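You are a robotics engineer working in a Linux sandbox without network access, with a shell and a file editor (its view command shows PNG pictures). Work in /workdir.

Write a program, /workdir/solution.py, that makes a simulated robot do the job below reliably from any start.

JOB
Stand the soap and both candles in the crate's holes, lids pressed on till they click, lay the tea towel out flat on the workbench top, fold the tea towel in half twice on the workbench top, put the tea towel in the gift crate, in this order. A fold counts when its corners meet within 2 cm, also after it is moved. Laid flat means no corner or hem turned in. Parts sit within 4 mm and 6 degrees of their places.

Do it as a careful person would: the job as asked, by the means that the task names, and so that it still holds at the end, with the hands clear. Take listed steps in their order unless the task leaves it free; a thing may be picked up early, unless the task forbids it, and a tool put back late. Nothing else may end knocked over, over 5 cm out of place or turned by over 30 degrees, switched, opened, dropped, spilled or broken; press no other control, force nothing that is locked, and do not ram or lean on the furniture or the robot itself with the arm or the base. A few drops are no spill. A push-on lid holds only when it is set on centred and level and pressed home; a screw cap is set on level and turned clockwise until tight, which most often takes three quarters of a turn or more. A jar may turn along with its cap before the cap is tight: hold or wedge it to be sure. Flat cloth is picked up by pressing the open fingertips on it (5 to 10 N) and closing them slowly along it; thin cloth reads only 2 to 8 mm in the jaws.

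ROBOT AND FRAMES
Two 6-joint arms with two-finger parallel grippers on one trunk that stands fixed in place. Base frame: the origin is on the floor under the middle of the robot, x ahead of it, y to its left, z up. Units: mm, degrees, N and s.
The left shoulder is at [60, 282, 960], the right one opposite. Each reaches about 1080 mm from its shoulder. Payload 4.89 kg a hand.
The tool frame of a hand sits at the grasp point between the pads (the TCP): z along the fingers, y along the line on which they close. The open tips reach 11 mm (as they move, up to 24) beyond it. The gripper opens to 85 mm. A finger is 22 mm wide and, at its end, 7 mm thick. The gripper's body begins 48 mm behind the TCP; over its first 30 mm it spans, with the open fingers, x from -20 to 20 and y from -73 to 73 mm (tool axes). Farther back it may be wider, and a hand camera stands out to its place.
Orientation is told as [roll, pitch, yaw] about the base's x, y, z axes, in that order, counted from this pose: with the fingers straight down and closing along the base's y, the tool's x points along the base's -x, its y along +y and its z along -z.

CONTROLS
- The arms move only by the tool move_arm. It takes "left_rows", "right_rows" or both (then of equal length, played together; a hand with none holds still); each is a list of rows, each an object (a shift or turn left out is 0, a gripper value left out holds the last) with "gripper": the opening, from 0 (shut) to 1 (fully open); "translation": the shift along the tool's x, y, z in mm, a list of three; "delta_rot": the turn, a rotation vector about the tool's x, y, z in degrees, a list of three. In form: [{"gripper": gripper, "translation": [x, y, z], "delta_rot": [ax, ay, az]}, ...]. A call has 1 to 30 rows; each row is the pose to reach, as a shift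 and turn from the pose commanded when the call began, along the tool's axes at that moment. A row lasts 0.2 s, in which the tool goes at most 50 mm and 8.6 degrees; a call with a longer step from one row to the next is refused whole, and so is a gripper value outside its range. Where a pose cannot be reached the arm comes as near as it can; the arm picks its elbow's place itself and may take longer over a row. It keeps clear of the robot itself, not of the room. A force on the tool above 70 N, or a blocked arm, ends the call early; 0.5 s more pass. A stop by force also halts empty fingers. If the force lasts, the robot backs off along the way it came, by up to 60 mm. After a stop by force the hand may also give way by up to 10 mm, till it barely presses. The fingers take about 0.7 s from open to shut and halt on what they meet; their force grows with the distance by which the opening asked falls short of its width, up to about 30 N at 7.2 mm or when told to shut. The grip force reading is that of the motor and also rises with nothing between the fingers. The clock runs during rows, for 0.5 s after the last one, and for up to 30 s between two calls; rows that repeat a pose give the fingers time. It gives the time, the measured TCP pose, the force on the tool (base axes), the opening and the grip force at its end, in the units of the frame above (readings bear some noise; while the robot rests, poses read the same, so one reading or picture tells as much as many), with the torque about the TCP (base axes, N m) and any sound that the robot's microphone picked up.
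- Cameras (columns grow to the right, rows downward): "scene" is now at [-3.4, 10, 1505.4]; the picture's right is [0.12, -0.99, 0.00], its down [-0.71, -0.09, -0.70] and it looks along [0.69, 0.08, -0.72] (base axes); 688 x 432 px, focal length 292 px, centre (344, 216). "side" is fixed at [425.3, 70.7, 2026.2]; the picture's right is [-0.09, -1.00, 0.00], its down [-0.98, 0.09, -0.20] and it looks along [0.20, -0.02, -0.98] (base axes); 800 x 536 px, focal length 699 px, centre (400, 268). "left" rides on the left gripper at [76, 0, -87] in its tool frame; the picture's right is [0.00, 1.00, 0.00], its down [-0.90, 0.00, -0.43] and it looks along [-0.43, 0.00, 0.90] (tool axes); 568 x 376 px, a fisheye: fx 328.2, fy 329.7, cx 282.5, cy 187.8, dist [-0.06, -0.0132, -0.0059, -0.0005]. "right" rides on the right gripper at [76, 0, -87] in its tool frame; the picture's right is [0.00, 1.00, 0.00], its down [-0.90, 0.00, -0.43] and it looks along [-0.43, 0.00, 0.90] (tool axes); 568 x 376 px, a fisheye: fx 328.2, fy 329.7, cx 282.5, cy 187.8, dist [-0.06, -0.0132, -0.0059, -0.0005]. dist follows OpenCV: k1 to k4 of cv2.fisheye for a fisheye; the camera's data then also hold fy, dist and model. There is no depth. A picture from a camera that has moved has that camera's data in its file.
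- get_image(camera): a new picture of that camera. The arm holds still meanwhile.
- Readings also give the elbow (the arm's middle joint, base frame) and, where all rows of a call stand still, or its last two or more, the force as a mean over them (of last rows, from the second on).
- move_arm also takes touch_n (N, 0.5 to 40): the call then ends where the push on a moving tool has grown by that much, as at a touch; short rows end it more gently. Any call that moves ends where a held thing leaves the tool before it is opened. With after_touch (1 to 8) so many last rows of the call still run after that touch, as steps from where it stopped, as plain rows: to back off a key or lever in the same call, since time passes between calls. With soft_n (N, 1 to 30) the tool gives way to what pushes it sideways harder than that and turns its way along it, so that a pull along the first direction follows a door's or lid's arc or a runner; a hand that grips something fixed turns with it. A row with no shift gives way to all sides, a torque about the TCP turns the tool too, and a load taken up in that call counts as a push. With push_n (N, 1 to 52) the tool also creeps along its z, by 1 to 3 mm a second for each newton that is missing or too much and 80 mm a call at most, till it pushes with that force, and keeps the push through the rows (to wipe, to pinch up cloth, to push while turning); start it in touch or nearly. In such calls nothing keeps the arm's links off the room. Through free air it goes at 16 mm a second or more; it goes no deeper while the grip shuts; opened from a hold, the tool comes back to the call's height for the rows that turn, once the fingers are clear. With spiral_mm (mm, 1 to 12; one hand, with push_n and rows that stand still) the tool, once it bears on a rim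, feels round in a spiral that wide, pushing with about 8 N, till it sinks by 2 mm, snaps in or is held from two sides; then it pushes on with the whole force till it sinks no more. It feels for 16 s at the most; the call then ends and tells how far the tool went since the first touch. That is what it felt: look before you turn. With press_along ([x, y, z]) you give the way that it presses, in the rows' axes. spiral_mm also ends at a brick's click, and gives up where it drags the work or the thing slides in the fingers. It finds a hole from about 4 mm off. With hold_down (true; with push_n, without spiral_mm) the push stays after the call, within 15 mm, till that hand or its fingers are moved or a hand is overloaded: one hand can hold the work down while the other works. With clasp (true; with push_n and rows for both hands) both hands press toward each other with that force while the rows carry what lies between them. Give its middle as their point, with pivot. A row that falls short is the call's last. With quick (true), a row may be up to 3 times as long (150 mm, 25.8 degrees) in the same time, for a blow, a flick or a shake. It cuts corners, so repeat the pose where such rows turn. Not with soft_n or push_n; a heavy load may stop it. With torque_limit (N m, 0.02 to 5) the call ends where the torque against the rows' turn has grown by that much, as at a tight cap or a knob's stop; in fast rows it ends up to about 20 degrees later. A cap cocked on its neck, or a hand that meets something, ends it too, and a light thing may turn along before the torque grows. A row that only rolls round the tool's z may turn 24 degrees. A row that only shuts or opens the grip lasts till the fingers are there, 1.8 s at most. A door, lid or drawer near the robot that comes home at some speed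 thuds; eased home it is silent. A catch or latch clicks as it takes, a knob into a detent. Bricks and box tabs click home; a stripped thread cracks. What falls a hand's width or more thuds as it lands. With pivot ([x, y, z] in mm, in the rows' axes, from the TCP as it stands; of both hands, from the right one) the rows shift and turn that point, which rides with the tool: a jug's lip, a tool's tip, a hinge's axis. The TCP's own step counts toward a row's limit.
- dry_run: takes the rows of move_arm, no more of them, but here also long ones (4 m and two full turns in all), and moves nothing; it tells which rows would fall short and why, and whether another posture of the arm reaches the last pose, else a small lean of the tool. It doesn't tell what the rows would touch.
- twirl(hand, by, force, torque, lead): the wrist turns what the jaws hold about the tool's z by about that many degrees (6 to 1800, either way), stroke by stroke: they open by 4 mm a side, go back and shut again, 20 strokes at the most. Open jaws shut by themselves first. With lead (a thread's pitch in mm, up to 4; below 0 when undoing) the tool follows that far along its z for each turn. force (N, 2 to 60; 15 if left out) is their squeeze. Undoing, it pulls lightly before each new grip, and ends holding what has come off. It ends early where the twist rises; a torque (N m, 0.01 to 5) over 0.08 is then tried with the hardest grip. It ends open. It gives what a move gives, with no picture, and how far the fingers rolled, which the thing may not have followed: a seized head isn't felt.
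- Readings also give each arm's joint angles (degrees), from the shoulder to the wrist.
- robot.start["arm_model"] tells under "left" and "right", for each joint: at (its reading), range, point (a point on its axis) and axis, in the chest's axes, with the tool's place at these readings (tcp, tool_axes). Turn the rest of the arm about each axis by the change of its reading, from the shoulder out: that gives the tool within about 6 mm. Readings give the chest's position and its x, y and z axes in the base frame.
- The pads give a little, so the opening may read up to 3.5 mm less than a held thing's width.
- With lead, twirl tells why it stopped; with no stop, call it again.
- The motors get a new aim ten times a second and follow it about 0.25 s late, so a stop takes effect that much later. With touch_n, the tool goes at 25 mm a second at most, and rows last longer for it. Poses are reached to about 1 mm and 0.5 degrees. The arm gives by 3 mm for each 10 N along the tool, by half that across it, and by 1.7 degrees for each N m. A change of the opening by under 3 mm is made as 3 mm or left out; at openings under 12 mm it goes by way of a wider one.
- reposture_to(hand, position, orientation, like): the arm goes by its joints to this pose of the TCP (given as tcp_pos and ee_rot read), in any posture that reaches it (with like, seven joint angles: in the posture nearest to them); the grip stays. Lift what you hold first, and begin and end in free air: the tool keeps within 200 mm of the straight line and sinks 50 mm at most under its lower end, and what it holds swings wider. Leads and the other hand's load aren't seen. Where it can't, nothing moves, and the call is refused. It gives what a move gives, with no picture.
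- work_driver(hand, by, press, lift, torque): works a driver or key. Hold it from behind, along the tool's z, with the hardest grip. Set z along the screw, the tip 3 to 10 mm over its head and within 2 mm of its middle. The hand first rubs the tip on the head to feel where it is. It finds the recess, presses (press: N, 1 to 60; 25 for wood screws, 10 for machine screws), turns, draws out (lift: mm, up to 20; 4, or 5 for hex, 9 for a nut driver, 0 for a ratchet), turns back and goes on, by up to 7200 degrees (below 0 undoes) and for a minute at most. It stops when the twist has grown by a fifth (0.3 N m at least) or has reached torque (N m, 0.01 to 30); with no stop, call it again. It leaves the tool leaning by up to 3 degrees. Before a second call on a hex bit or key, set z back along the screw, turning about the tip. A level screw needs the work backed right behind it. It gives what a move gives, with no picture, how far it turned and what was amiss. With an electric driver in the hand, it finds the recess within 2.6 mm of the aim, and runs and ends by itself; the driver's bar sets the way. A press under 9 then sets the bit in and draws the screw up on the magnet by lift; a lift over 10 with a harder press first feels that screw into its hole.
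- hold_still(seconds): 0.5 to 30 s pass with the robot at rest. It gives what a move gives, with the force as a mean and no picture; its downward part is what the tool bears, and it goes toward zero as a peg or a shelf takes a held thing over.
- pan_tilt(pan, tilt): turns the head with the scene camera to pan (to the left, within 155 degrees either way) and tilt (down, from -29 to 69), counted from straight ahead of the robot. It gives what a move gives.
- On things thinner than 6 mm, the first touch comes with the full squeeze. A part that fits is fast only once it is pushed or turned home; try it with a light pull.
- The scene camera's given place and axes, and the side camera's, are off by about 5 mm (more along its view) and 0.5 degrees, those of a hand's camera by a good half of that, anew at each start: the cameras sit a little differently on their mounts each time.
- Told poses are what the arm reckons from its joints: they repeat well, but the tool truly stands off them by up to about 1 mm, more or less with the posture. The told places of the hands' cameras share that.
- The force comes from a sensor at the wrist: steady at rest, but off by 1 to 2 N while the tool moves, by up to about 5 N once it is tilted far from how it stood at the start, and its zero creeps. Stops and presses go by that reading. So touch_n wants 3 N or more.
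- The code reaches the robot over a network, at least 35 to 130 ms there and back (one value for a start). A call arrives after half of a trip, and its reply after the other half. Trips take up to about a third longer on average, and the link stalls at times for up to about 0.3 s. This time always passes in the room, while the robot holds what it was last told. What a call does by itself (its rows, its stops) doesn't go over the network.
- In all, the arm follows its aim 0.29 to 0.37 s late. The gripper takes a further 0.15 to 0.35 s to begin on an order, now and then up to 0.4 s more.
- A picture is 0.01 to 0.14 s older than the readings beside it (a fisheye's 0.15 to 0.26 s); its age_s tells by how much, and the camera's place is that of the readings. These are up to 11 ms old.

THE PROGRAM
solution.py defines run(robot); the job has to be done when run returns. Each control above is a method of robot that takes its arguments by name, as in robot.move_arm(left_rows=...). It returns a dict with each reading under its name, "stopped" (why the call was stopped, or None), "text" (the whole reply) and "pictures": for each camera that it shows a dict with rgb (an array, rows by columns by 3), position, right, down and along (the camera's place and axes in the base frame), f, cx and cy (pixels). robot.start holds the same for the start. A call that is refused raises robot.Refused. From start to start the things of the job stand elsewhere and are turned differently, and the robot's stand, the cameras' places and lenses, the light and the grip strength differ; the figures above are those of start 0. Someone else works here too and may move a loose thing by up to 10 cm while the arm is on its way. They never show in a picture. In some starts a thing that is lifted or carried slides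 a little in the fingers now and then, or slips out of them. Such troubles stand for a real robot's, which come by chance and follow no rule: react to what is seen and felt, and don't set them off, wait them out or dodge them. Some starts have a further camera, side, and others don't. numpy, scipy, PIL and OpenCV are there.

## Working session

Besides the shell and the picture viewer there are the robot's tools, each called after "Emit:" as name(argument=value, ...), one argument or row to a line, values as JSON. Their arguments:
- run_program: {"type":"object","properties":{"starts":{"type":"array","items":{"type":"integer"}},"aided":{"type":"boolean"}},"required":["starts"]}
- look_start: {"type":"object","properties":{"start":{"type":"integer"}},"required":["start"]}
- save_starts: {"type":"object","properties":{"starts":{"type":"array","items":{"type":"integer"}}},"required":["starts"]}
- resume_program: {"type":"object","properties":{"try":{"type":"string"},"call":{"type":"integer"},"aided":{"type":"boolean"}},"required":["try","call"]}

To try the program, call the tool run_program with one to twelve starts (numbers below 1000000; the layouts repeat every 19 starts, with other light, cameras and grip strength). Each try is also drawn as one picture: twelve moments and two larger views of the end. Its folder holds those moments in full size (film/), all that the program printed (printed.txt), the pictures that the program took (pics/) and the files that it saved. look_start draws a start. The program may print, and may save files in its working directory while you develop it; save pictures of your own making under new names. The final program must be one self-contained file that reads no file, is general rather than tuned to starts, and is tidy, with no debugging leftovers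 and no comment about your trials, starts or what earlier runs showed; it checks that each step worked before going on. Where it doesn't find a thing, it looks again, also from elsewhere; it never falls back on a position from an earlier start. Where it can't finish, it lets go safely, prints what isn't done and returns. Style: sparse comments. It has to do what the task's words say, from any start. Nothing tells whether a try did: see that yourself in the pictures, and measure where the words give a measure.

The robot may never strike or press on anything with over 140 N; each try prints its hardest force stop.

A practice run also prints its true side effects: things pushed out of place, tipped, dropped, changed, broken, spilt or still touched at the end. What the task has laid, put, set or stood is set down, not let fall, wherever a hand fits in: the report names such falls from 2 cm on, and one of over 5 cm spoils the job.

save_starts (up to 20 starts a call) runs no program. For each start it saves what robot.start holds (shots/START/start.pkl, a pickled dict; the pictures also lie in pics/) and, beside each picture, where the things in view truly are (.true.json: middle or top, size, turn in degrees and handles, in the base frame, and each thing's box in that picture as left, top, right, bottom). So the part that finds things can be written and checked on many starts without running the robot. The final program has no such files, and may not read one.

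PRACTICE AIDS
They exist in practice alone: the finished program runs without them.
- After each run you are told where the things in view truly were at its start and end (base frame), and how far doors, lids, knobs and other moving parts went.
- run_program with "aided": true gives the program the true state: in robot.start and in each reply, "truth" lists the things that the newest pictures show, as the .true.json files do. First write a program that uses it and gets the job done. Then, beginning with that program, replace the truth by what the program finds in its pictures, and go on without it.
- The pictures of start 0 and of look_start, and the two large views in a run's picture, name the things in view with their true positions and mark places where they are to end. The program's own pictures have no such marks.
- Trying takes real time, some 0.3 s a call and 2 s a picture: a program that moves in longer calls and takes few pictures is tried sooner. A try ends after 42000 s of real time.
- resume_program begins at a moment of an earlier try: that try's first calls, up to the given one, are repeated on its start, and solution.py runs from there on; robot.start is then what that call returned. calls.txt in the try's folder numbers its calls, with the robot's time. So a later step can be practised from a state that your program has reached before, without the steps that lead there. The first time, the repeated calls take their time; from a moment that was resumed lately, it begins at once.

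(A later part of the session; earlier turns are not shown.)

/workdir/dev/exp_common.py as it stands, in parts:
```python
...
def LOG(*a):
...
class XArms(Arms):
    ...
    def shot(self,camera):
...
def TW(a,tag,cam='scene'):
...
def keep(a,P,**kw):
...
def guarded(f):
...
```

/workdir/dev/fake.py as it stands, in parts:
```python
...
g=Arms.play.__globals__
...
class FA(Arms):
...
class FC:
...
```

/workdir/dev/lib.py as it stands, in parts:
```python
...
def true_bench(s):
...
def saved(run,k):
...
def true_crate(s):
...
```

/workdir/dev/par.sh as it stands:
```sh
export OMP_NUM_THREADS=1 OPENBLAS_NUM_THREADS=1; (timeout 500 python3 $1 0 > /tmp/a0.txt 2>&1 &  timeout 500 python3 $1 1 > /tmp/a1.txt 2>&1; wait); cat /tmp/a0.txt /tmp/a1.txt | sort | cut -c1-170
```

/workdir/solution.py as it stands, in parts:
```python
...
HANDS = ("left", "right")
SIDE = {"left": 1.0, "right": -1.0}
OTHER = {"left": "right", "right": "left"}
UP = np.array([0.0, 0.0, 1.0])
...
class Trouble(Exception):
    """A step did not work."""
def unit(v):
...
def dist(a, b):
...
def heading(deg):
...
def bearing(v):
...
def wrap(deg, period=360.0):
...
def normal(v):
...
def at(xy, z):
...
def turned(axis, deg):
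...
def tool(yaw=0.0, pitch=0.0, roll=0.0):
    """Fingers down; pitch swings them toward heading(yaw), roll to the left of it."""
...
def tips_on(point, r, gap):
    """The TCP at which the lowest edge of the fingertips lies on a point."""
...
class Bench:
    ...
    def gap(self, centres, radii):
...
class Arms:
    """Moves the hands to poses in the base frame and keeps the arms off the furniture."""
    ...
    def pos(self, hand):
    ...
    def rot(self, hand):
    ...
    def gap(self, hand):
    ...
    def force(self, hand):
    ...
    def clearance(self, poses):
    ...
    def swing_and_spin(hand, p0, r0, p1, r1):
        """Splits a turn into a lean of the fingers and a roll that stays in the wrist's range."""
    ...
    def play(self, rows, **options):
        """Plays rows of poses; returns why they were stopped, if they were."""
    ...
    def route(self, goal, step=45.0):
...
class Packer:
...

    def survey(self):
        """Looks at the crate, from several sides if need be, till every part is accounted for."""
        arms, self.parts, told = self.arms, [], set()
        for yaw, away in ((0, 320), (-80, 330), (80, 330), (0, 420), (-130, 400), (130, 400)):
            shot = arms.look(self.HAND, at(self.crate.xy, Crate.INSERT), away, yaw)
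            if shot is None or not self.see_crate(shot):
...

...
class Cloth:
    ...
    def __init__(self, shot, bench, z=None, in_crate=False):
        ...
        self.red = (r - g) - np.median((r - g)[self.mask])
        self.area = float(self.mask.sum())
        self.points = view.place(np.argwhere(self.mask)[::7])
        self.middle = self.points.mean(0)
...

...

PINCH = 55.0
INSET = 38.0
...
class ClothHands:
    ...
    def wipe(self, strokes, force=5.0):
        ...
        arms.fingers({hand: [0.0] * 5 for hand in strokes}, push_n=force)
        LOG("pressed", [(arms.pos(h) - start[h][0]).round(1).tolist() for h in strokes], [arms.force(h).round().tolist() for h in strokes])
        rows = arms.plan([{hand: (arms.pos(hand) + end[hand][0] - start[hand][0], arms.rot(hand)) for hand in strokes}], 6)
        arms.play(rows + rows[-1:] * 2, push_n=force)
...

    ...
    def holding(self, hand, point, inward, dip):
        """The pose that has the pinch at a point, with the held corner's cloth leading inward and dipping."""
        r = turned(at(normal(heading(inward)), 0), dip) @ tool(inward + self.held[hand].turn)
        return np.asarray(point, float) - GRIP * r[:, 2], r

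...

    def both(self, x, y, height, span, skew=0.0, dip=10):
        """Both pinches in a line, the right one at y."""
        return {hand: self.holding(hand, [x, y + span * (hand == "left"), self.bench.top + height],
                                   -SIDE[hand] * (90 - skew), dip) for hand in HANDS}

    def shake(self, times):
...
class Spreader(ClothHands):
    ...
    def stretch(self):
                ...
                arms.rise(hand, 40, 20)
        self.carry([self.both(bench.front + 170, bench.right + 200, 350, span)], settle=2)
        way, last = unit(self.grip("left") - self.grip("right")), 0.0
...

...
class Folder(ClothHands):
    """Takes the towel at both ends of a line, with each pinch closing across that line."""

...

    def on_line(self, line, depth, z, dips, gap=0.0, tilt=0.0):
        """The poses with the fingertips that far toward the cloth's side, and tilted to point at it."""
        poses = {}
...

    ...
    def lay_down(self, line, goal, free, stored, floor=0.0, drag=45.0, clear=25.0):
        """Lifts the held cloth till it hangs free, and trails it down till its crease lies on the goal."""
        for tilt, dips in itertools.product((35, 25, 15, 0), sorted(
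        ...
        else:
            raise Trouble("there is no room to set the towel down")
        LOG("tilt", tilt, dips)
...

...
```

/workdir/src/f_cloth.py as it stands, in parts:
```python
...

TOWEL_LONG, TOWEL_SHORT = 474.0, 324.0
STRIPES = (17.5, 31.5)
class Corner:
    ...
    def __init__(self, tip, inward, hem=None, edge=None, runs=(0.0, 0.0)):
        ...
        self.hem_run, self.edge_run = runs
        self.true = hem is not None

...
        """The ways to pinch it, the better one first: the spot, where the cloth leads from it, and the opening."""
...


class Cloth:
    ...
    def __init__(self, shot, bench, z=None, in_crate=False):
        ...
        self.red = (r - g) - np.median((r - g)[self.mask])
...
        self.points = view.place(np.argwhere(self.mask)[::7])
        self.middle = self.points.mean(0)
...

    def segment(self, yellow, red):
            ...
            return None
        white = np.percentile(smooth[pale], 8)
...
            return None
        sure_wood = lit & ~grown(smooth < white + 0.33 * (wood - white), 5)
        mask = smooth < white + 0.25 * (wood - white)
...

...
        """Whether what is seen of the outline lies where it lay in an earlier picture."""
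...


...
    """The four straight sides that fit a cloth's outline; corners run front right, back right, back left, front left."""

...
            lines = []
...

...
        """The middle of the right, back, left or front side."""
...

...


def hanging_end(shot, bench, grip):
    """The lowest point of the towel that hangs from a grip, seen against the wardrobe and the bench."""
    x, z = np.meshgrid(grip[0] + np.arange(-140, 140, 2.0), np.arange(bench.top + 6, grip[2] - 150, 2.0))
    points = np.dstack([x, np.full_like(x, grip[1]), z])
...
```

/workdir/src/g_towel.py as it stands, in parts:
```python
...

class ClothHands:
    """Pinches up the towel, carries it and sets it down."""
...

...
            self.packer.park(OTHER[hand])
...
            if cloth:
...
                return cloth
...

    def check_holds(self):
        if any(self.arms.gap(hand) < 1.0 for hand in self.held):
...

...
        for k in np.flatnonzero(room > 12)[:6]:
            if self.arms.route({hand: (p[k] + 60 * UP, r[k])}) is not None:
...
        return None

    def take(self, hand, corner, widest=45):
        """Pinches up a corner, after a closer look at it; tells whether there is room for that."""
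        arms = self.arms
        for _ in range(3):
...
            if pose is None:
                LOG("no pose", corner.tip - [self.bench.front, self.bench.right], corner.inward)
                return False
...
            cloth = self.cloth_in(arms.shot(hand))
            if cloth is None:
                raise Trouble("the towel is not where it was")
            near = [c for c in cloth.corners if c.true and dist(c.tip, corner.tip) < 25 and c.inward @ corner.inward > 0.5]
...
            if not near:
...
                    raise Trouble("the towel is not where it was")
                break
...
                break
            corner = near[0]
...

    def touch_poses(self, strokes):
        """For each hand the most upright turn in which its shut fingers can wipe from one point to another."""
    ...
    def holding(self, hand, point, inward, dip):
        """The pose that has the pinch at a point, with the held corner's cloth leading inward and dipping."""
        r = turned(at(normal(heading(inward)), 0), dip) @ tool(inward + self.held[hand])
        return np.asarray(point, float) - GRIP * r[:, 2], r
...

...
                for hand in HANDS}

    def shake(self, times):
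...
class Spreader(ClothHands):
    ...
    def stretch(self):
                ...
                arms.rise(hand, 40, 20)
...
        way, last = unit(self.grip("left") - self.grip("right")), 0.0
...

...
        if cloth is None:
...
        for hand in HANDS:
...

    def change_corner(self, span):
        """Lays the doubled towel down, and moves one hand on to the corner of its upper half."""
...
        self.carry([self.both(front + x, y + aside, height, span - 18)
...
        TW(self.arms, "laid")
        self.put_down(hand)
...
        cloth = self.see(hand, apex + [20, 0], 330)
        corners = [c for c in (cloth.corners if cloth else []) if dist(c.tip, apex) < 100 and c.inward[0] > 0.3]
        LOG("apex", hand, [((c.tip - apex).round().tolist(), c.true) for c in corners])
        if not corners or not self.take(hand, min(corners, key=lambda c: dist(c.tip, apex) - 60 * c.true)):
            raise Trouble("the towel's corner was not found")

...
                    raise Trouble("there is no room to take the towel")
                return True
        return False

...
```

```bash
cd /workdir && python3 - <<'E'
s=open('src/f_cloth.py').read()
s=s.replace("""        white = np.percentile(smooth[pale], 8)
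""","""        white = np.percentile(smooth[pale], 8)
        if wood - white < 0.22:
            return None
""")
s=s.replace("""        self.true = hem is not None

""","""        self.true = hem is not None

    def pinches(self):
        \"\"\"The ways to pinch it, the better one first: the spot, where the cloth leads from it, and the opening.\"\"\"
        across = [(self.tip + 38 * self.inward, self.inward, 55.0)]
        return [(self.tip + 18 * self.edge + 31 * self.hem, self.edge, 42.0)] + across if self.true else across

""")
s=s.replace("""        self.area = float(self.mask.sum())
""","""        self.area = float((self.mask & self.seen).sum())
""")
s=s.replace("""

def hanging_end(""","""
    def matches(self, earlier):
        \"\"\"Whether what is seen of the outline lies where it lay in an earlier picture.\"\"\"
        seen = self.outline[self.real][::5]
        off = np.linalg.norm(seen[:, None] - earlier.outline[::2], axis=2).min(1)
        return len(seen) > 10 and np.median(off) < 6


class Frame:
    \"\"\"The four straight sides that fit a cloth's outline; corners run front right, back right, back left, front left.\"\"\"

    def __init__(self, cloth):
        self.cloth = cloth
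        seen = cloth.outline[cloth.real if cloth.real.sum() > 100 else slice(None)]
        corners = cv2.boxPoints(cv2.minAreaRect(cloth.outline.astype(np.float32))).astype(float)
        corners = np.array(sorted(corners, key=lambda c: bearing(c - corners.mean(0))))
        for reach in (22, 9, 4):
            lines = []
            for a, b in zip(corners, np.roll(corners, -1, 0)):
                way = unit(b - a)
                near = seen[(abs((seen - a) @ normal(way)) < reach) & (abs((seen - (a + b) / 2) @ way) < dist(a, b) / 2 - 12)]
                lines.append(fit_line(near) if len(near) > 0.3 * dist(a, b) + 2 else (a, way))
            corners = np.array([crossing(*lines[k - 1], *lines[k]) for k in range(4)])
        self.corners = corners
        self.sides = np.linalg.norm(np.roll(corners, -1, 0) - corners, axis=1)
        self.skew = abs(dist(corners[0], corners[2]) - dist(corners[1], corners[3]))
        polygon = corners.astype(np.float32)
        self.stray = max(abs(cv2.pointPolygonTest(polygon, (float(x), float(y)), True)) for x, y in seen[::2])
        self.blunt = max(np.linalg.norm(seen - corner, axis=1).min() for corner in corners)

    def middle(self, side):
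        \"\"\"The middle of the right, back, left or front side.\"\"\"
        return (self.corners[side] + self.corners[(side + 1) % 4]) / 2

    def measures(self, deep, wide, under, over):
        error = self.sides - [deep, wide, deep, wide]
        LOG("frame", self.corners[0] - [self.cloth.view.low[0] + 30, self.cloth.view.low[1] + 20], self.sides, "skew", self.skew, "stray", self.stray, "blunt", self.blunt)
        return -under < error.min() and error.max() < over


def hanging_end(""")
open('src/f_cloth.py','w').write(s)

s=open('src/g_towel.py').read()
a=s.index("PINCH = 55.0"); b=s.index("class ClothHands")
s=s[:a]+s[b:]
a=s.index("    def pinch_pose("); b=s.index("    def touch_poses(")
s=s[:a]+'''    def pinch_pose(self, hand, corner, widest):
        """The most upright pose that pinches a corner with both fingertips on the bench, its opening and its turn."""
        options, pinches = [], corner.pinches()
        for k, (xy, way, width) in enumerate(pinches):
            askew = range(-widest, widest + 1, 15) if k == len(pinches) - 1 else (0,)
            for turn, flip, pitch in itertools.product(askew, (0, 180), (0, 10, -10, 20, -20, 30, -30, 40, -40)):
                r = tool(bearing(way) + turn + flip, pitch)
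                options.append((50 * k + abs(turn) + 0.2 * flip + 0.7 * abs(pitch),
                                tips_on(at(xy, self.bench.top + 3), r, width), r, width, turn + flip))
        costs, p, r, widths, turns = map(np.array, zip(*sorted(options, key=lambda option: option[0])))
        room = np.minimum(*(self.arms.room(hand, p + lift * UP, r, self.arms.pose(OTHER[hand])) for lift in (-6, 60)))
        for k in np.flatnonzero(room > 12)[:6]:
            if self.arms.route({hand: (p[k] + 60 * UP, r[k])}) is not None:
                return p[k], r[k], widths[k], turns[k]
        return None

    def take(self, hand, corner, widest=45):
        """Pinches up a corner, after a closer look at it; tells whether there is room for that."""
        arms = self.arms
        for _ in range(3):
            pose = self.pinch_pose(hand, corner, widest)
            if pose is None:
                LOG("no pose", corner.tip - [self.bench.front, self.bench.right], corner.inward)
                return False
            p, r, width, turn = pose
            arms.travel({hand: (p + 60 * UP, r, width)}, settle=3)
            cloth = self.cloth_in(arms.shot(hand))
            if cloth is None:
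                raise Trouble("the towel is not where it was")
            near = [c for c in cloth.corners if c.true and dist(c.tip, corner.tip) < 25 and c.inward @ corner.inward > 0.5]
            LOG("take", hand, corner.tip - [self.bench.front, self.bench.right], corner.true, width, turn, [(c.tip - corner.tip).round().tolist() for c in near])
            if not near:
                if np.linalg.norm(cloth.outline - corner.tip, axis=1).min() > 30:
                    raise Trouble("the towel is not where it was")
                break
            if corner.true and dist(near[0].tip, corner.tip) < 3 and near[0].edge @ corner.edge > 0.98:
                break
            corner = near[0]
        arms.move({hand: (p + 6 * UP, r)}, step=15)
        arms.fingers({hand: [width] * 4 + list(np.linspace(width, 0, 9)[1:])}, push_n=7)
        LOG("pinched", hand, arms.gap(hand))
        self.held[hand] = turn
        self.check_holds()
        return True

'''+s[b:]
s=s.replace("tool(inward + self.held[hand].turn)","tool(inward + self.held[hand])")
s=s.replace('''    def both(self, x, y, height, span, skew=0.0, dip=10):
        """Both pinches in a line, the right one at y."""
        return {hand: self.holding(hand, [x, y + span * (hand == "left"), self.bench.top + height],
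                                   -SIDE[hand] * (90 - skew), dip) for hand in HANDS}
''','''    def both(self, x, y, height, span):
        """Both pinches in a line, with its middle at y."""
        return {hand: self.holding(hand, [x, y + SIDE[hand] * span / 2, self.bench.top + height], -SIDE[hand] * 90, 10)
                for hand in HANDS}
''')
s=s.replace('''        LOG("pressed", [(arms.pos(h) - start[h][0]).round(1).tolist() for h in strokes], [arms.force(h).round().tolist() for h in strokes])
''','')
s=s.replace('''    def survey(self):
        self.packer.park("left")
        return self.see("right", [self.bench.front + 165, self.left_end() - 320], 520, spread=15)

''','')
s=s.replace('''    def check_holds(self):''','''    def survey(self, away=520):
        """Looks over the free part of the bench, and from other places if the towel is not seen."""
        front, right = self.bench.front, self.bench.right
        for hand, xy, far in (("right", (front + 190, self.left_end() - 290), away), ("right", (front + 190, right + 220), 400),
                              ("left", (front + 190, right + 480), 450)):
            self.packer.park(OTHER[hand])
            cloth = self.see(hand, xy, far, spread=15)
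            if cloth:
                TW(self.arms, "survey", hand)
                return cloth
        raise Trouble("the towel was not found")

    def check_holds(self):''')
s=s.replace("self.carry([self.both(bench.front + 170, bench.right + 200, 350, span)], settle=2)","self.carry([self.both(bench.front + 170, bench.right + 200 + span / 2, 350, span)], settle=2)")
a=s.index("    def change_corner(")
s=s[:a]+'''    def upper_half(self, y):
        """The side of the half that lies on top: it reaches farther to the front, and shows more of its print."""
        cloth = self.cloth_in(self.arms.shot("scene"))
        if cloth is None:
            return "right"
        fronts, inks = [], []
        for hand in HANDS:
            aside = SIDE[hand] * (cloth.view.y - y)
            half = cloth.mask & cloth.seen & (aside > 0) & (aside < 200)
            fronts.append(cloth.view.x[half & (aside > 50)].min(initial=self.bench.back))
            inks.append(np.clip(cloth.red[half] - 0.05, 0, 0.3).sum() + 1)
        LOG("halves", np.array(fronts) - self.bench.front, np.array(inks))
        return "left" if fronts[1] - fronts[0] + 150 * (inks[0] - inks[1]) / sum(inks) > 12 else "right"

    def change_corner(self, span):
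        """Lays the doubled towel down, and moves one hand on to the corner of its upper half."""
        front, y = self.bench.front, self.left_end() - 29 - span / 2
        self.carry([self.both(front + x, y + aside, height, span - 18)
                    for x, aside, height in ((50, 60, 320), (60, 40, 240), (160, 0, 150), (300, 0, 60))], 22, settle=2)
        hand = self.upper_half(y)
        TW(self.arms, "laid")
        self.put_down(hand)
        apex = np.array([front + 110, y + SIDE[hand] * 105])
        cloth = self.see(hand, apex + [20, 0], 330)
        corners = [c for c in (cloth.corners if cloth else []) if dist(c.tip, apex) < 100 and c.inward[0] > 0.3]
        LOG("apex", hand, [((c.tip - apex).round().tolist(), c.true) for c in corners])
        if not corners or not self.take(hand, min(corners, key=lambda c: dist(c.tip, apex) - 60 * c.true)):
            raise Trouble("the towel's corner was not found")

    def take_long_edge(self, cloth, nearest):
        """Takes both ends of a long edge that lies open across the bench; tells whether there is one."""
        true = sorted((c for c in cloth.corners if c.true), key=lambda c: c.tip[1])
        pairs = [(a, b) for a, b in itertools.combinations(true, 2) if 370 < dist(a.tip, b.tip) < TOWEL_LONG + 12
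                 and min(a.edge @ unit(b.tip - a.tip), b.edge @ unit(a.tip - b.tip), a.hem @ b.hem, unit(b.tip - a.tip)[1]) > 0.7]
        for right, left in sorted(pairs, key=lambda pair: pair[0].tip[0], reverse=not nearest):
            if self.pinch_pose("right", right, 15) and self.take("right", right, 15):
                if not self.take("left", left, 15):
                    raise Trouble("there is no room to take the towel")
                return True
        return False

    def lay(self, span):
        """Draws the hanging towel toward the robot and down, till its held edge hangs over the bench's front."""
        arms, front, y = self.arms, self.bench.front, self.left_end() - 300
        self.carry([self.both(front + 335, y, 320, span - 10)], 15, settle=5)
        TW(arms, "before")
        self.carry([self.both(front + x, y, height, span - 8)
                    for x, height in ((325, 275), (200, 165), (80, 50), (20, 22), (-14, 8))], 18, settle=2)
        arms.fingers({hand: [15.0, 30.0, 45.0, 45.0, 45.0] for hand in HANDS})
        self.held.clear()
        self.carry([{hand: (arms.pos(hand) + [-20, 0, 70], arms.rot(hand)) for hand in HANDS}], 20)

    def draw_back(self, cloth):
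        """Draws the open towel by its back corners till all of it lies on the bench."""
        strokes = {}
        for hand in HANDS:
            end = cloth.end_toward(heading(45 * SIDE[hand]))
            half = cloth.outline[SIDE[hand] * (cloth.outline[:, 1] - cloth.middle[1]) > 100]
            start = end.tip + 32 * end.inward
            strokes[hand] = start, start + [self.bench.front + 342 - half[:, 0].max(initial=end.tip[0]), 4 * SIDE[hand]]
        LOG("draw back", *[np.array(s) - [self.bench.front, self.bench.right] for s in strokes.values()])
        self.wipe(strokes)

    def overhangs(self, cloth):
        """Whether the towel lies open with its front edge over that of the bench."""
        at_front = cloth.outline[cloth.outline[:, 0] < self.bench.front + 9]
        return len(at_front) > 30 and np.ptp(cloth.outline[:, 1]) > 340 and cloth.outline[:, 0].max() < self.bench.front + 350

    def spread(self):
        """Works on the towel till it is seen to lie flat; gives its frame."""
        afresh = again = 0
        for _ in range(14):
            try:
                cloth = self.survey()
                for _ in range(2):
                    if self.overhangs(cloth):
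                        self.draw_back(cloth)
                        cloth = self.survey()
                frame = Frame(cloth)
                if frame.measures(TOWEL_SHORT, TOWEL_LONG, 10, 10) and max(frame.stray + 3, frame.blunt, frame.skew / 2) < 10:
                    return frame
                again += 1
                if again > 3 or not self.take_long_edge(cloth, again < 3):
                    afresh, again = afresh + 1, 0
                    if not self.take_any(cloth, afresh - 1):
                        continue
                    self.take_diagonal()
                span = self.stretch()
                if span > 490:
                    self.change_corner(span)
                    span = self.stretch()
                if not 340 < span < 490:
                    raise Trouble("the hands are not on a long edge")
                self.lay(span)
            except Trouble:
                TW(self.arms, "trouble")
                self.put_down(*self.held)
        raise Trouble("the towel could not be laid flat")


'''
open('src/g_towel.py','w').write(s)
E
cat > src/h_fold.py <<'E'
class Line:
    """A line across the cloth, its ends named by the hands that take them; the cloth trails to its right."""

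    def __init__(self, right, left):
        self.ends = {"right": np.asarray(right, float), "left": np.asarray(left, float)}
        self.middle, self.length = (self.ends["right"] + self.ends["left"]) / 2, dist(right, left)
        self.way = unit(self.ends["left"] - self.ends["right"])
        self.body, self.yaw = -normal(self.way), bearing(self.way)

    def moved(self, middle, yaw):
        half = self.length / 2 * heading(yaw)
        return Line(np.asarray(middle) - half, np.asarray(middle) + half)


class Folder(ClothHands):
    """Takes the towel at both ends of a line, with each pinch closing across that line."""

    DIPS = sorted(({"left": a, "right": b} for a in range(-30, 31, 10) for b in range(-30, 31, 10)),
                  key=lambda dips: sum(dip ** 2 for dip in dips.values()))
    aside, dips, turns = 20.0, None, None

    def on_line(self, line, depth, z, dips, gap=0.0, tilt=0.0):
        """The poses with the fingertips that far toward the cloth's side, and tilted to point at it."""
        poses = {}
        for hand in HANDS:
            inward = -SIDE[hand] * line.way
            r = (turned(at(normal(line.body), 0), -tilt) @ turned(at(normal(inward), 0), dips[hand])
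                 @ tool(bearing(inward) + self.turns[hand]))
            xy = line.ends[hand] + self.aside * inward + depth * line.body
            poses[hand] = tips_on(at(xy, self.bench.top + z), r, gap), r
        return poses

    def fits(self, line, places, dips, gap=0.0, tilt=0.0):
        return all(self.arms.clearance(self.on_line(line, depth, z, dips, gap, tilt)) > 10 for depth, z in places)

    def choose_hold(self, line, goals, width, depth, tilt):
        """The most upright way to take the line that gets it to one of the goals; gives that goal."""
        for goal, dips, turns in itertools.product(goals, self.DIPS, itertools.product((0, 180), repeat=2)):
            self.dips, self.turns = dips, dict(zip(HANDS, turns))
            low, end = self.on_line(line, depth, 0, dips, width, tilt), self.on_line(goal, 0, 0, dips)
            if (self.fits(line, [(depth, -2), (depth, 60), (depth + 30, -2)], dips, width, tilt)
                    and all(abs(self.arms.swing_and_spin(hand, *low[hand], *end[hand])[1]) < 150 for hand in HANDS)
                    and any(self.fits(goal, [(20, 14), (20, 150)], other) for other in self.near_dips())):
                return goal
        raise Trouble("there is no room to take the towel")

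    def near_dips(self):
        return sorted(self.DIPS, key=lambda dips: sum((dips[hand] - self.dips[hand]) ** 2 for hand in HANDS))[:25]

    def take_line(self, cloth, line, width, depth, shift=0.0, tilt=0.0):
        """Pinches the line's ends, the left one first; the hands go along by shift as the fingers shut."""
        arms = self.arms
        low = self.on_line(line, depth, 0, self.dips, width, tilt)
        LOG("line", self.turns, self.dips)
        arms.travel({hand: (p + 60 * UP, r, width) for hand, (p, r) in low.items()}, settle=3)
        if not any(seen and seen.matches(cloth) for seen in (self.cloth_in(arms.shot(hand)) for hand in HANDS)):
            raise Trouble("the towel is not where it was")
        arms.move({hand: (p + 16 * UP, r) for hand, (p, r) in low.items()}, step=15)
        for hand in HANDS:
            arms.press(hand, 10, 5)
            p, r = arms.pose(hand)
            rows = [{hand: (p + k * shift * at(line.body, 0), r, (1 - k) * width)} for k in np.arange(1, 13) / 12]
            arms.play(rows + rows[-1:] * 2, push_n=10, press_along=(r.T @ -UP).tolist())
            self.held[hand] = 0
            TW(arms, "pinch", "right")
        LOG("pinched", {hand: arms.gap(hand) for hand in HANDS}, [(arms.pos(h) - low[h][0]).round().tolist() for h in HANDS])
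        self.check_holds()

    def lay_down(self, line, goal, free, stored, floor=0.0, drag=45.0, clear=25.0):
        """Lifts the held cloth till it hangs free, and trails it down till its crease lies on the goal."""
        arms = self.arms
        for tilt, dips in itertools.product((35, 25, 15, 0), self.near_dips()):
            if self.fits(goal, [(stored, floor + 8), (stored - 25, floor + 40)], dips, 0.0, tilt):
                break
        else:
            raise Trouble("there is no room to set the towel down")
        LOG("tilt", tilt, dips)
        run = free + drag
        start = goal.middle + (stored + run) * goal.body
        way = [line.moved(line.middle + k * (start - line.middle), line.yaw + k * wrap(goal.yaw - line.yaw))
               for k in (1 / 3, 2 / 3, 1)]
        self.carry([self.on_line(line, 0, z, self.dips) for z in (30, free + clear)]
                   + [self.on_line(each, 0, free + clear, dips) for each in way], 18, settle=8)
        TW(arms, "hung")
        LOG([arms.gap(hand) for hand in HANDS])
        self.carry([self.on_line(goal, stored + ahead, floor + z, dips, 0.0, k * tilt) for ahead, z, k in (
            (run - 12, free - 5, 0), (0.7 * run, 0.78 * free, 0.3), (0.3 * run, 0.4 * free, 0.7),
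            (0.08 * run, 0.14 * free + 8, 1), (0, 10, 1))], 14, free_end=False, settle=2)
        TW(arms, "down")
        arms.fingers({hand: [14.0, 26.0, 26.0] for hand in HANDS})
        self.held.clear()
        self.carry([{hand: (arms.pos(hand) + at(-out * goal.body, up), arms.rot(hand)) for hand in HANDS}
                    for out, up in ((30, 16 + 2 * floor), (40, 70 + 2 * floor))], 8)

    def fold(self, frame, line, goal, length, width):
        """Hangs the towel from a line through its middle and lays it down doubled; gives the new frame."""
        self.aside = 20.0
        self.packer.park("right")
        self.choose_hold(line, [goal], width, 3.0, 0.0)
        self.take_line(frame.cloth, line, width, 3.0)
        self.lay_down(line, goal, length / 2 - 24, 24.0)
        return Frame(self.survey(460))

    def fold_once(self, frame):
        line = Line(frame.middle(3), frame.middle(1))
        frame = self.fold(frame, line, line.moved([self.bench.front + 178, self.left_end() - 130], 0), TOWEL_LONG, 48.0)
        if not frame.measures(TOWEL_SHORT, TOWEL_LONG / 2, 14, 14):
            raise Trouble("the corners of the first fold do not meet")
        return frame

    def fold_again(self, frame):
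        line = Line(frame.middle(0), frame.middle(2))
        frame = self.fold(frame, line, line.moved([self.bench.front + 80, line.middle[1]], 90), TOWEL_SHORT, 80.0)
        if not frame.measures(TOWEL_SHORT / 2, TOWEL_LONG / 2, 18, 18):
            raise Trouble("the corners of the second fold do not meet")
        return frame

    def put_in_crate(self, frame):
        """Takes the folded towel by its second crease, which holds all layers, and lays it in the compartment."""
        self.aside = 26.0
        self.packer.park("right")
        self.packer.look_at_crate()
        room = self.packer.crate.compartment()
        line = Line(frame.corners[0], frame.corners[3])
        turns = sorted((wrap(room.yaw + quarter - line.yaw) for quarter in (0, 90, 180, 270)),
                       key=lambda turn: abs(turn) + 200 * (abs(wrap(line.yaw + turn - room.yaw, 180)) > 45))
        goals = [line.moved(room.xy + 70 * heading(line.yaw + turn + 90), line.yaw + turn) for turn in turns if abs(turn) < 125]
        goal = self.choose_hold(line, goals, 62.0, 21.0, 7.0)
        LOG("goal", goal.yaw, room.yaw)
        self.packer.park("left")
        self.take_line(frame.cloth, line, 62.0, 21.0, 31.0, 7.0)
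        self.lay_down(line.moved(line.middle + 52 * line.body, line.yaw), goal, 112.0, 26.0, 6.0, 10.0, 90.0)


E
cat > src/z_main.py <<'E'
# ---------------------------------------------------------------- the job

class Job:
    def __init__(self, arms):
        self.arms, self.packer = arms, Packer(arms)
        self.hands, self.home = None, None
        self.left_to_do = ["lay the towel out flat", "fold the towel twice", "put the towel in the crate"]

    def fold_towel(self):
        spreader, folder = Spreader(self.arms, self.packer), Folder(self.arms, self.packer)
        for _ in range(3):
            self.hands = spreader
            frame = spreader.spread()
            self.left_to_do[:-2] = []
            self.hands = folder
            try:
                frame = folder.fold_again(folder.fold_once(frame))
            except Trouble:
                folder.put_down(*folder.held)
                continue
            self.left_to_do[:-1] = []
            folder.put_in_crate(frame)
            self.left_to_do = []
            return

    def do(self):
        packer = self.packer
        packer.find_room()
        packer.pack()
        packer.look_at_crate()
        self.home = packer.crate
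        packer.make_room(640)
        LOG("STATE", keep(self.arms, packer, home=[*self.home.xy.round(1).tolist(), round(float(self.home.yaw), 1)]))
        self.fold_towel()

    def tidy_up(self):
        if self.hands:
            self.hands.put_down(*self.hands.held)
        if self.home:
            self.packer.park("right")
            self.packer.slide_crate(self.home, 10)
        if self.arms.bench:
            self.packer.park("left")


def run(robot):
    job = Job(Arms(robot))
    for step in (job.do, job.tidy_up):
        try:
            step()
        except Trouble as trouble:
            print("Stopped:", trouble)
    for item in job.packer.undone() + job.left_to_do:
        print("Not done:", item)
E
cat > dev/full.sh <<'E'
#!/bin/bash
# full build with logging: full.sh [extra.py]
cd /workdir; cat $(ls src/[a-z]_*.py) dev/exp_common.py > solution.py
echo 'Arms=XArms; run=guarded(run)' >> solution.py; [ -n "$1" ] && cat $1 >> solution.py; python3 -m py_compile solution.py; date
E
cat > /tmp/t.py <<'E'
import sys; sys.path.insert(0,'dev')
from lib import *
Frame.measures.__globals__['LOG']=lambda *a:print(*[np.round(v,1) if not isinstance(v,str) else v for v in a])
for run,k in (('021_start14',179),('021_start14',170),('020_start14',159),('028_start14',196),('028_start14',212),('029_start14',219),('019_start8',65),('019_start8',94),('019_start0',30)):
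    sh,B=saved(run,k); c=Cloth(sh,B); print(run,k,end=' ')
    if c.found: Frame(c).measures(1,1,1,1)
    else: print(None)
E
python3 /tmp/t.py
```

```text
021_start14 179 frame [  6.  123.9] [324.2 483.1 326.3 478.5] skew 2.2 stray 3.7 blunt 4.3
021_start14 170 frame [  6.1 116.8] [252.5 481.2 242.6 472.1] skew 1.7 stray 3.8 blunt 18.8
020_start14 159 frame [  4.9 134.6] [325.1 475.4 326.8 477.3] skew 10.6 stray 49.8 blunt 48.6
028_start14 196 frame [ 21.7 263.7] [336.  242.2 333.9 241.9] skew 3.5 stray 7.6 blunt 9.9
028_start14 212 frame [ 79.4 271.6] [198.6 249.6 164.7 244.6] skew 8.9 stray 24.7 blunt 28.2
029_start14 219 frame [ 77.4 277.4] [182.  253.4 169.9 240.9] skew 7.7 stray 11.4 blunt 14.4
019_start8 65 frame [ 56.  409.8] [247.7 378.1 245.5 388.7] skew 10.0 stray 103.3 blunt 147.1
019_start8 94 None
019_start0 30 frame [48.6 41.8] [246.4 125.8 276.1 167.3] skew 10.1 stray 55.7 blunt 73.7
```

```bash
cd /workdir && sed -i 's/TOWEL_LONG, TOWEL_SHORT = 474.0, 324.0/TOWEL_LONG, TOWEL_SHORT = 478.0, 326.0/' src/f_cloth.py && sed -i 's/frame.measures(TOWEL_SHORT, TOWEL_LONG, 10, 10)/frame.measures(TOWEL_SHORT, TOWEL_LONG, 11, 13)/' src/g_towel.py && sed -i 's/TOWEL_LONG \/ 2, 14, 14/TOWEL_LONG \/ 2, 16, 20/; s/TOWEL_LONG \/ 2, 18, 18/TOWEL_LONG \/ 2, 22, 28/' src/h_fold.py && cat > dev/f2.py <<'E'
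from fake import *
import traceback,time
class FF:
    def __init__(s,B,x0,y0,dx,dy):
        o=np.array([B.front+x0,B.right+y0]); s.corners=o+np.array([[0,0],[dx,0],[dx,dy],[0,dy]]); s.cloth=s
    middle=Frame.middle
    def measures(s,*a): return True
    def matches(s,e): return True
def step(name,f,out,a):
    a.least=1e9; t=time.time()
    try: f(); out.append('%s %.0f(%.0fs)'%(name,a.least,time.time()-t))
    except Exception as e: out.append('%s FAIL %s @%s'%(name,str(e)[:30],' '.join('%s:%d'%(q.name,q.lineno) for q in traceback.extract_tb(e.__traceback__)[2:-1])))
which=sys.argv[2].split(',') if len(sys.argv)>2 else os.environ.get('STEPS','edge,lay,wipe,f1,f2,crate').split(',')
for s in range(int(sys.argv[1]),19,2):
    B=true_bench(s); a=FA(B); P=Packer(a); P.crate=true_crate(s); P.filled={k:[True]*len(v) for k,v in P.filled.items()}
    P.left_limit=lambda:B.right+986
    def slide(goal,w): P.crate=goal
    P.slide_crate=slide; P.make_room(640)
    def lac():
        assert a.look('left',at(P.crate.xy,766),330,0); B.loose=P.crate.walls()+P.packed()
    P.look_at_crate=lac; B.loose=P.crate.walls()+P.packed()
    S=Spreader(a,P); F=Folder(a,P); out=[]; logs=[]
    g['LOG']=lambda *v:logs.append(v)
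    le=S.left_end()-B.right; y0=le-300-239
    cs=[Corner(np.array([B.front+16,B.right+y0]),heading(45),heading(0),heading(90)),Corner(np.array([B.front+16,B.right+y0+478]),heading(-45),heading(0),heading(-90))]
    S.cloth_in=lambda sh:FC(cs)
    if 'edge' in which:
        step('survey',lambda:S.survey(),out,a)
        step('edge',lambda:S.take_long_edge(FC(cs),True) or 1/0,out,a)
        a.taut=[464,464]
        step('lay',lambda:S.lay(S.stretch()),out,a); S.held.clear()
    if 'wipe' in which:
        step('wipe',lambda:(S.survey(),S.wipe({h:(np.array([B.front+225,B.right+y]),np.array([B.front+320,B.right+y])) for h,y in(('right',y0+23),('left',y0+455))})),out,a)
    fr=FF(B,16,y0,326,478); F.cloth_in=lambda sh:fr; g['Frame']=lambda c:c
    if 'f1' in which: step('f1',lambda:(F.survey(),F.fold_once(fr)),out,a); F.held.clear()
    fr=FF(B,16,le-130-239,326,239)
    if 'f2' in which: step('f2',lambda:(F.survey(),F.fold_again(fr)),out,a); F.held.clear()
    fr=FF(B,85,le-130-239,168,239)
    if 'crate' in which: step('crate',lambda:(F.survey(),F.put_in_crate(fr),P.park('right'),P.park('left')),out,a)
    info=[(v[0][0],)+tuple(tuple(x.values()) if isinstance(x,dict) else round(x) for x in v[1:]) for v in logs if v[0] in('line','tilt','goal')]
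    print('%2d'%s,round(B.front),round(B.right),' '.join(out),'\n%2d   '%s,str(info).replace(' ','').replace("'",''),flush=True)
E
sed -i 's/cut -c1-170/cut -c1-260/' dev/par.sh; cd dev && time bash par.sh f2.py
```

```text
      ~~~~~~~~~~~~~~~~~~~~~~~~~~~~~~~~~~~~~~~~~~~~~~~~~~~~~~~^^^
      ~~~~~~~~~~~~~~~~~~~~~~~~~~~~~~~~~~~~~~~~~~~~~~~~~~~~~~~^^^
    B=true_bench(s); a=FA(B); P=Packer(a); P.crate=true_crate(s); P.filled={k:[True]*len(v) for k,v in P.filled.items()}
    B=true_bench(s); a=FA(B); P=Packer(a); P.crate=true_crate(s); P.filled={k:[True]*len(v) for k,v in P.filled.items()}
    b=[t for t in things(s%19) if t['name']=='workbench top'][0]['top']
    b=[t for t in things(s%19) if t['name']=='workbench top'][0]['top']
  File "/workdir/dev/f2.py", line 15, in <module>
  File "/workdir/dev/f2.py", line 15, in <module>
  File "/workdir/dev/lib.py", line 11, in true_bench
  File "/workdir/dev/lib.py", line 11, in true_bench
IndexError: list index out of range
IndexError: list index out of range
Traceback (most recent call last):
Traceback (most recent call last):
real	0m0.436s
user	0m0.731s
sys	0m0.092s
```

```bash
cd /workdir && time bash dev/par.sh dev/f2.py
```

```text
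 0    [(l,(0,0),(0,0)),(t,35,(0,0)),(g,83,83),(l,(0,0),(0,0)),(t,0,(0,-10))]
 0 568 -530 survey 64(0s) edge 23(0s) lay 22(1s) wipe 12(0s) f1 FAIL there is no room to take the t @fold_once:1889 fold:1882 f2 24(1s) crate 22(1s) 
 1    [(l,(180,0),(10,0)),(t,35,(10,0)),(l,(0,0),(0,0)),(t,35,(0,0))]
 1 518 -380 survey 11(0s) edge 34(0s) lay 22(1s) wipe 15(0s) f1 17(2s) f2 19(1s) crate FAIL there is no room to take the t @put_in_crate:1911 
 2    [(l,(0,0),(30,-10)),(t,25,(30,-10)),(l,(0,0),(0,0)),(t,35,(0,0)),(g,173,-7),(l,(0,180),(0,0)),(t,25,(-10,0))]
 2 418 -580 survey 64(0s) edge 18(0s) lay 16(1s) wipe 16(0s) f1 13(2s) f2 24(1s) crate 9(2s) 
 3    [(l,(180,0),(20,0)),(t,35,(10,0)),(l,(0,0),(0,0)),(t,35,(0,0)),(g,83,-97),(l,(0,0),(0,0)),(t,25,(0,0))]
 3 468 -480 survey 38(0s) edge 45(0s) lay 20(1s) wipe 10(0s) f1 19(2s) f2 24(1s) crate 20(1s) 
 4    [(l,(0,0),(30,-20)),(t,25,(30,-20)),(l,(0,0),(0,0)),(t,35,(0,0)),(g,86,86),(l,(0,0),(0,0)),(t,0,(0,-10))]
 4 518 -480 survey 40(0s) edge 28(0s) lay 22(1s) wipe 16(0s) f1 19(2s) f2 24(1s) crate 21(1s) 
 5    [(l,(0,0),(30,-20)),(t,25,(30,-20)),(l,(0,0),(0,0)),(t,35,(0,0)),(g,97,-173),(l,(0,0),(0,0)),(t,25,(0,10))]
 5 518 -480 survey 38(0s) edge 14(0s) lay 14(1s) wipe 13(0s) f1 9(2s) f2 24(1s) crate 14(6s) 
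 6    [(l,(180,0),(0,0)),(t,35,(10,0)),(l,(0,0),(0,0)),(t,35,(0,0)),(g,91,91),(l,(0,0),(0,0)),(t,0,(0,0))]
 6 418 -430 survey 16(0s) edge 47(0s) lay 22(1s) wipe 16(0s) f1 16(2s) f2 18(1s) crate 22(2s) 
 7    [(l,(180,0),(10,0)),(t,35,(10,0)),(l,(0,0),(0,0)),(t,35,(0,0)),(g,88,88),(l,(0,0),(0,0)),(t,0,(0,0))]
 7 418 -530 survey 64(0s) edge 37(0s) lay 22(1s) wipe 16(0s) f1 21(2s) f2 24(1s) crate 18(2s) 
 8    [(l,(0,0),(30,-20)),(t,25,(30,-20)),(l,(0,0),(0,0)),(t,35,(0,0)),(g,6,6),(l,(180,0),(0,0)),(t,0,(0,-20))]
 8 518 -480 survey 38(0s) edge 17(0s) lay 17(1s) wipe 11(0s) f1 11(2s) f2 24(1s) crate 17(2s) 
 9    [(l,(180,0),(10,0)),(t,35,(10,0)),(l,(0,0),(0,0)),(t,35,(0,0)),(g,-5,-5),(l,(180,0),(0,-10)),(t,0,(0,-30))]
 9 468 -480 survey 39(0s) edge 21(0s) lay 21(1s) wipe 16(0s) f1 16(2s) f2 24(1s) crate 22(5s) 
10    [(l,(180,0),(0,0)),(t,35,(10,0)),(l,(0,0),(0,0)),(t,35,(0,0)),(g,90,-90),(l,(0,0),(0,0)),(t,25,(0,0))]
10 418 -480 survey 39(0s) edge 27(0s) lay 22(1s) wipe 16(0s) f1 16(2s) f2 24(1s) crate 20(1s) 
11    [(l,(180,0),(0,0)),(t,35,(10,0)),(l,(0,0),(0,0)),(t,35,(0,0)),(g,83,83),(l,(0,0),(0,0)),(t,0,(0,-20))]
11 468 -380 survey 7(0s) edge 31(0s) lay 22(1s) wipe 11(0s) f1 16(2s) f2 17(1s) crate 16(2s) 
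12    [(l,(180,0),(0,0)),(t,35,(10,0)),(l,(0,0),(0,0)),(t,35,(0,0)),(g,97,97),(l,(0,0),(0,0)),(t,0,(0,0))]
12 418 -480 survey 38(0s) edge 14(0s) lay 14(1s) wipe 13(0s) f1 16(2s) f2 24(1s) crate 19(2s) 
13    [(l,(180,0),(0,0)),(t,35,(10,0)),(l,(0,0),(0,0)),(t,35,(0,0)),(g,90,-90),(l,(0,0),(0,0)),(t,25,(0,0))]
13 418 -380 survey 14(0s) edge 42(0s) lay 22(1s) wipe 10(0s) f1 16(2s) f2 24(1s) crate 20(2s) 
14    [(l,(180,0),(0,0)),(t,35,(10,0)),(l,(0,0),(0,0)),(t,35,(0,0)),(g,86,86),(l,(0,0),(0,0)),(t,0,(0,0))]
14 418 -430 survey 16(0s) edge 47(0s) lay 22(1s) wipe 16(0s) f1 16(2s) f2 18(1s) crate 21(2s) 
15    [(l,(180,0),(20,0)),(t,35,(10,0)),(l,(0,0),(0,0)),(t,35,(0,0)),(g,83,173),(l,(0,0),(0,0)),(t,25,(0,10))]
15 468 -480 survey 38(0s) edge 13(0s) lay 13(1s) wipe 12(0s) f1 19(2s) f2 24(1s) crate 14(7s) 
16    [(l,(0,0),(0,0)),(t,35,(0,0)),(g,90,-90),(l,(0,0),(0,0)),(t,25,(0,0))]
16 568 -480 survey 40(0s) edge 28(0s) lay 22(1s) wipe 16(0s) f1 FAIL there is no room to take the t @fold_once:1889 fold:1882 f2 24(1s) crate 20(1s) 
17    [(l,(0,0),(30,-20)),(t,25,(30,-20)),(l,(0,0),(0,0)),(t,35,(0,0)),(g,94,-86),(l,(0,0),(0,0)),(t,25,(0,0))]
17 468 -530 survey 64(0s) edge 35(0s) lay 22(1s) wipe 16(0s) f1 19(2s) f2 24(1s) crate 20(1s) 
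18    [(l,(180,0),(10,0)),(t,35,(10,0)),(l,(0,0),(0,0)),(t,35,(0,0)),(g,4,4),(l,(180,0),(0,0)),(t,0,(-10,-10))]
18 418 -530 survey 64(0s) edge 37(0s) lay 22(1s) wipe 16(0s) f1 21(2s) f2 24(1s) crate 21(2s) 
real	1m16.698s
user	2m12.618s
sys	0m0.139s
```

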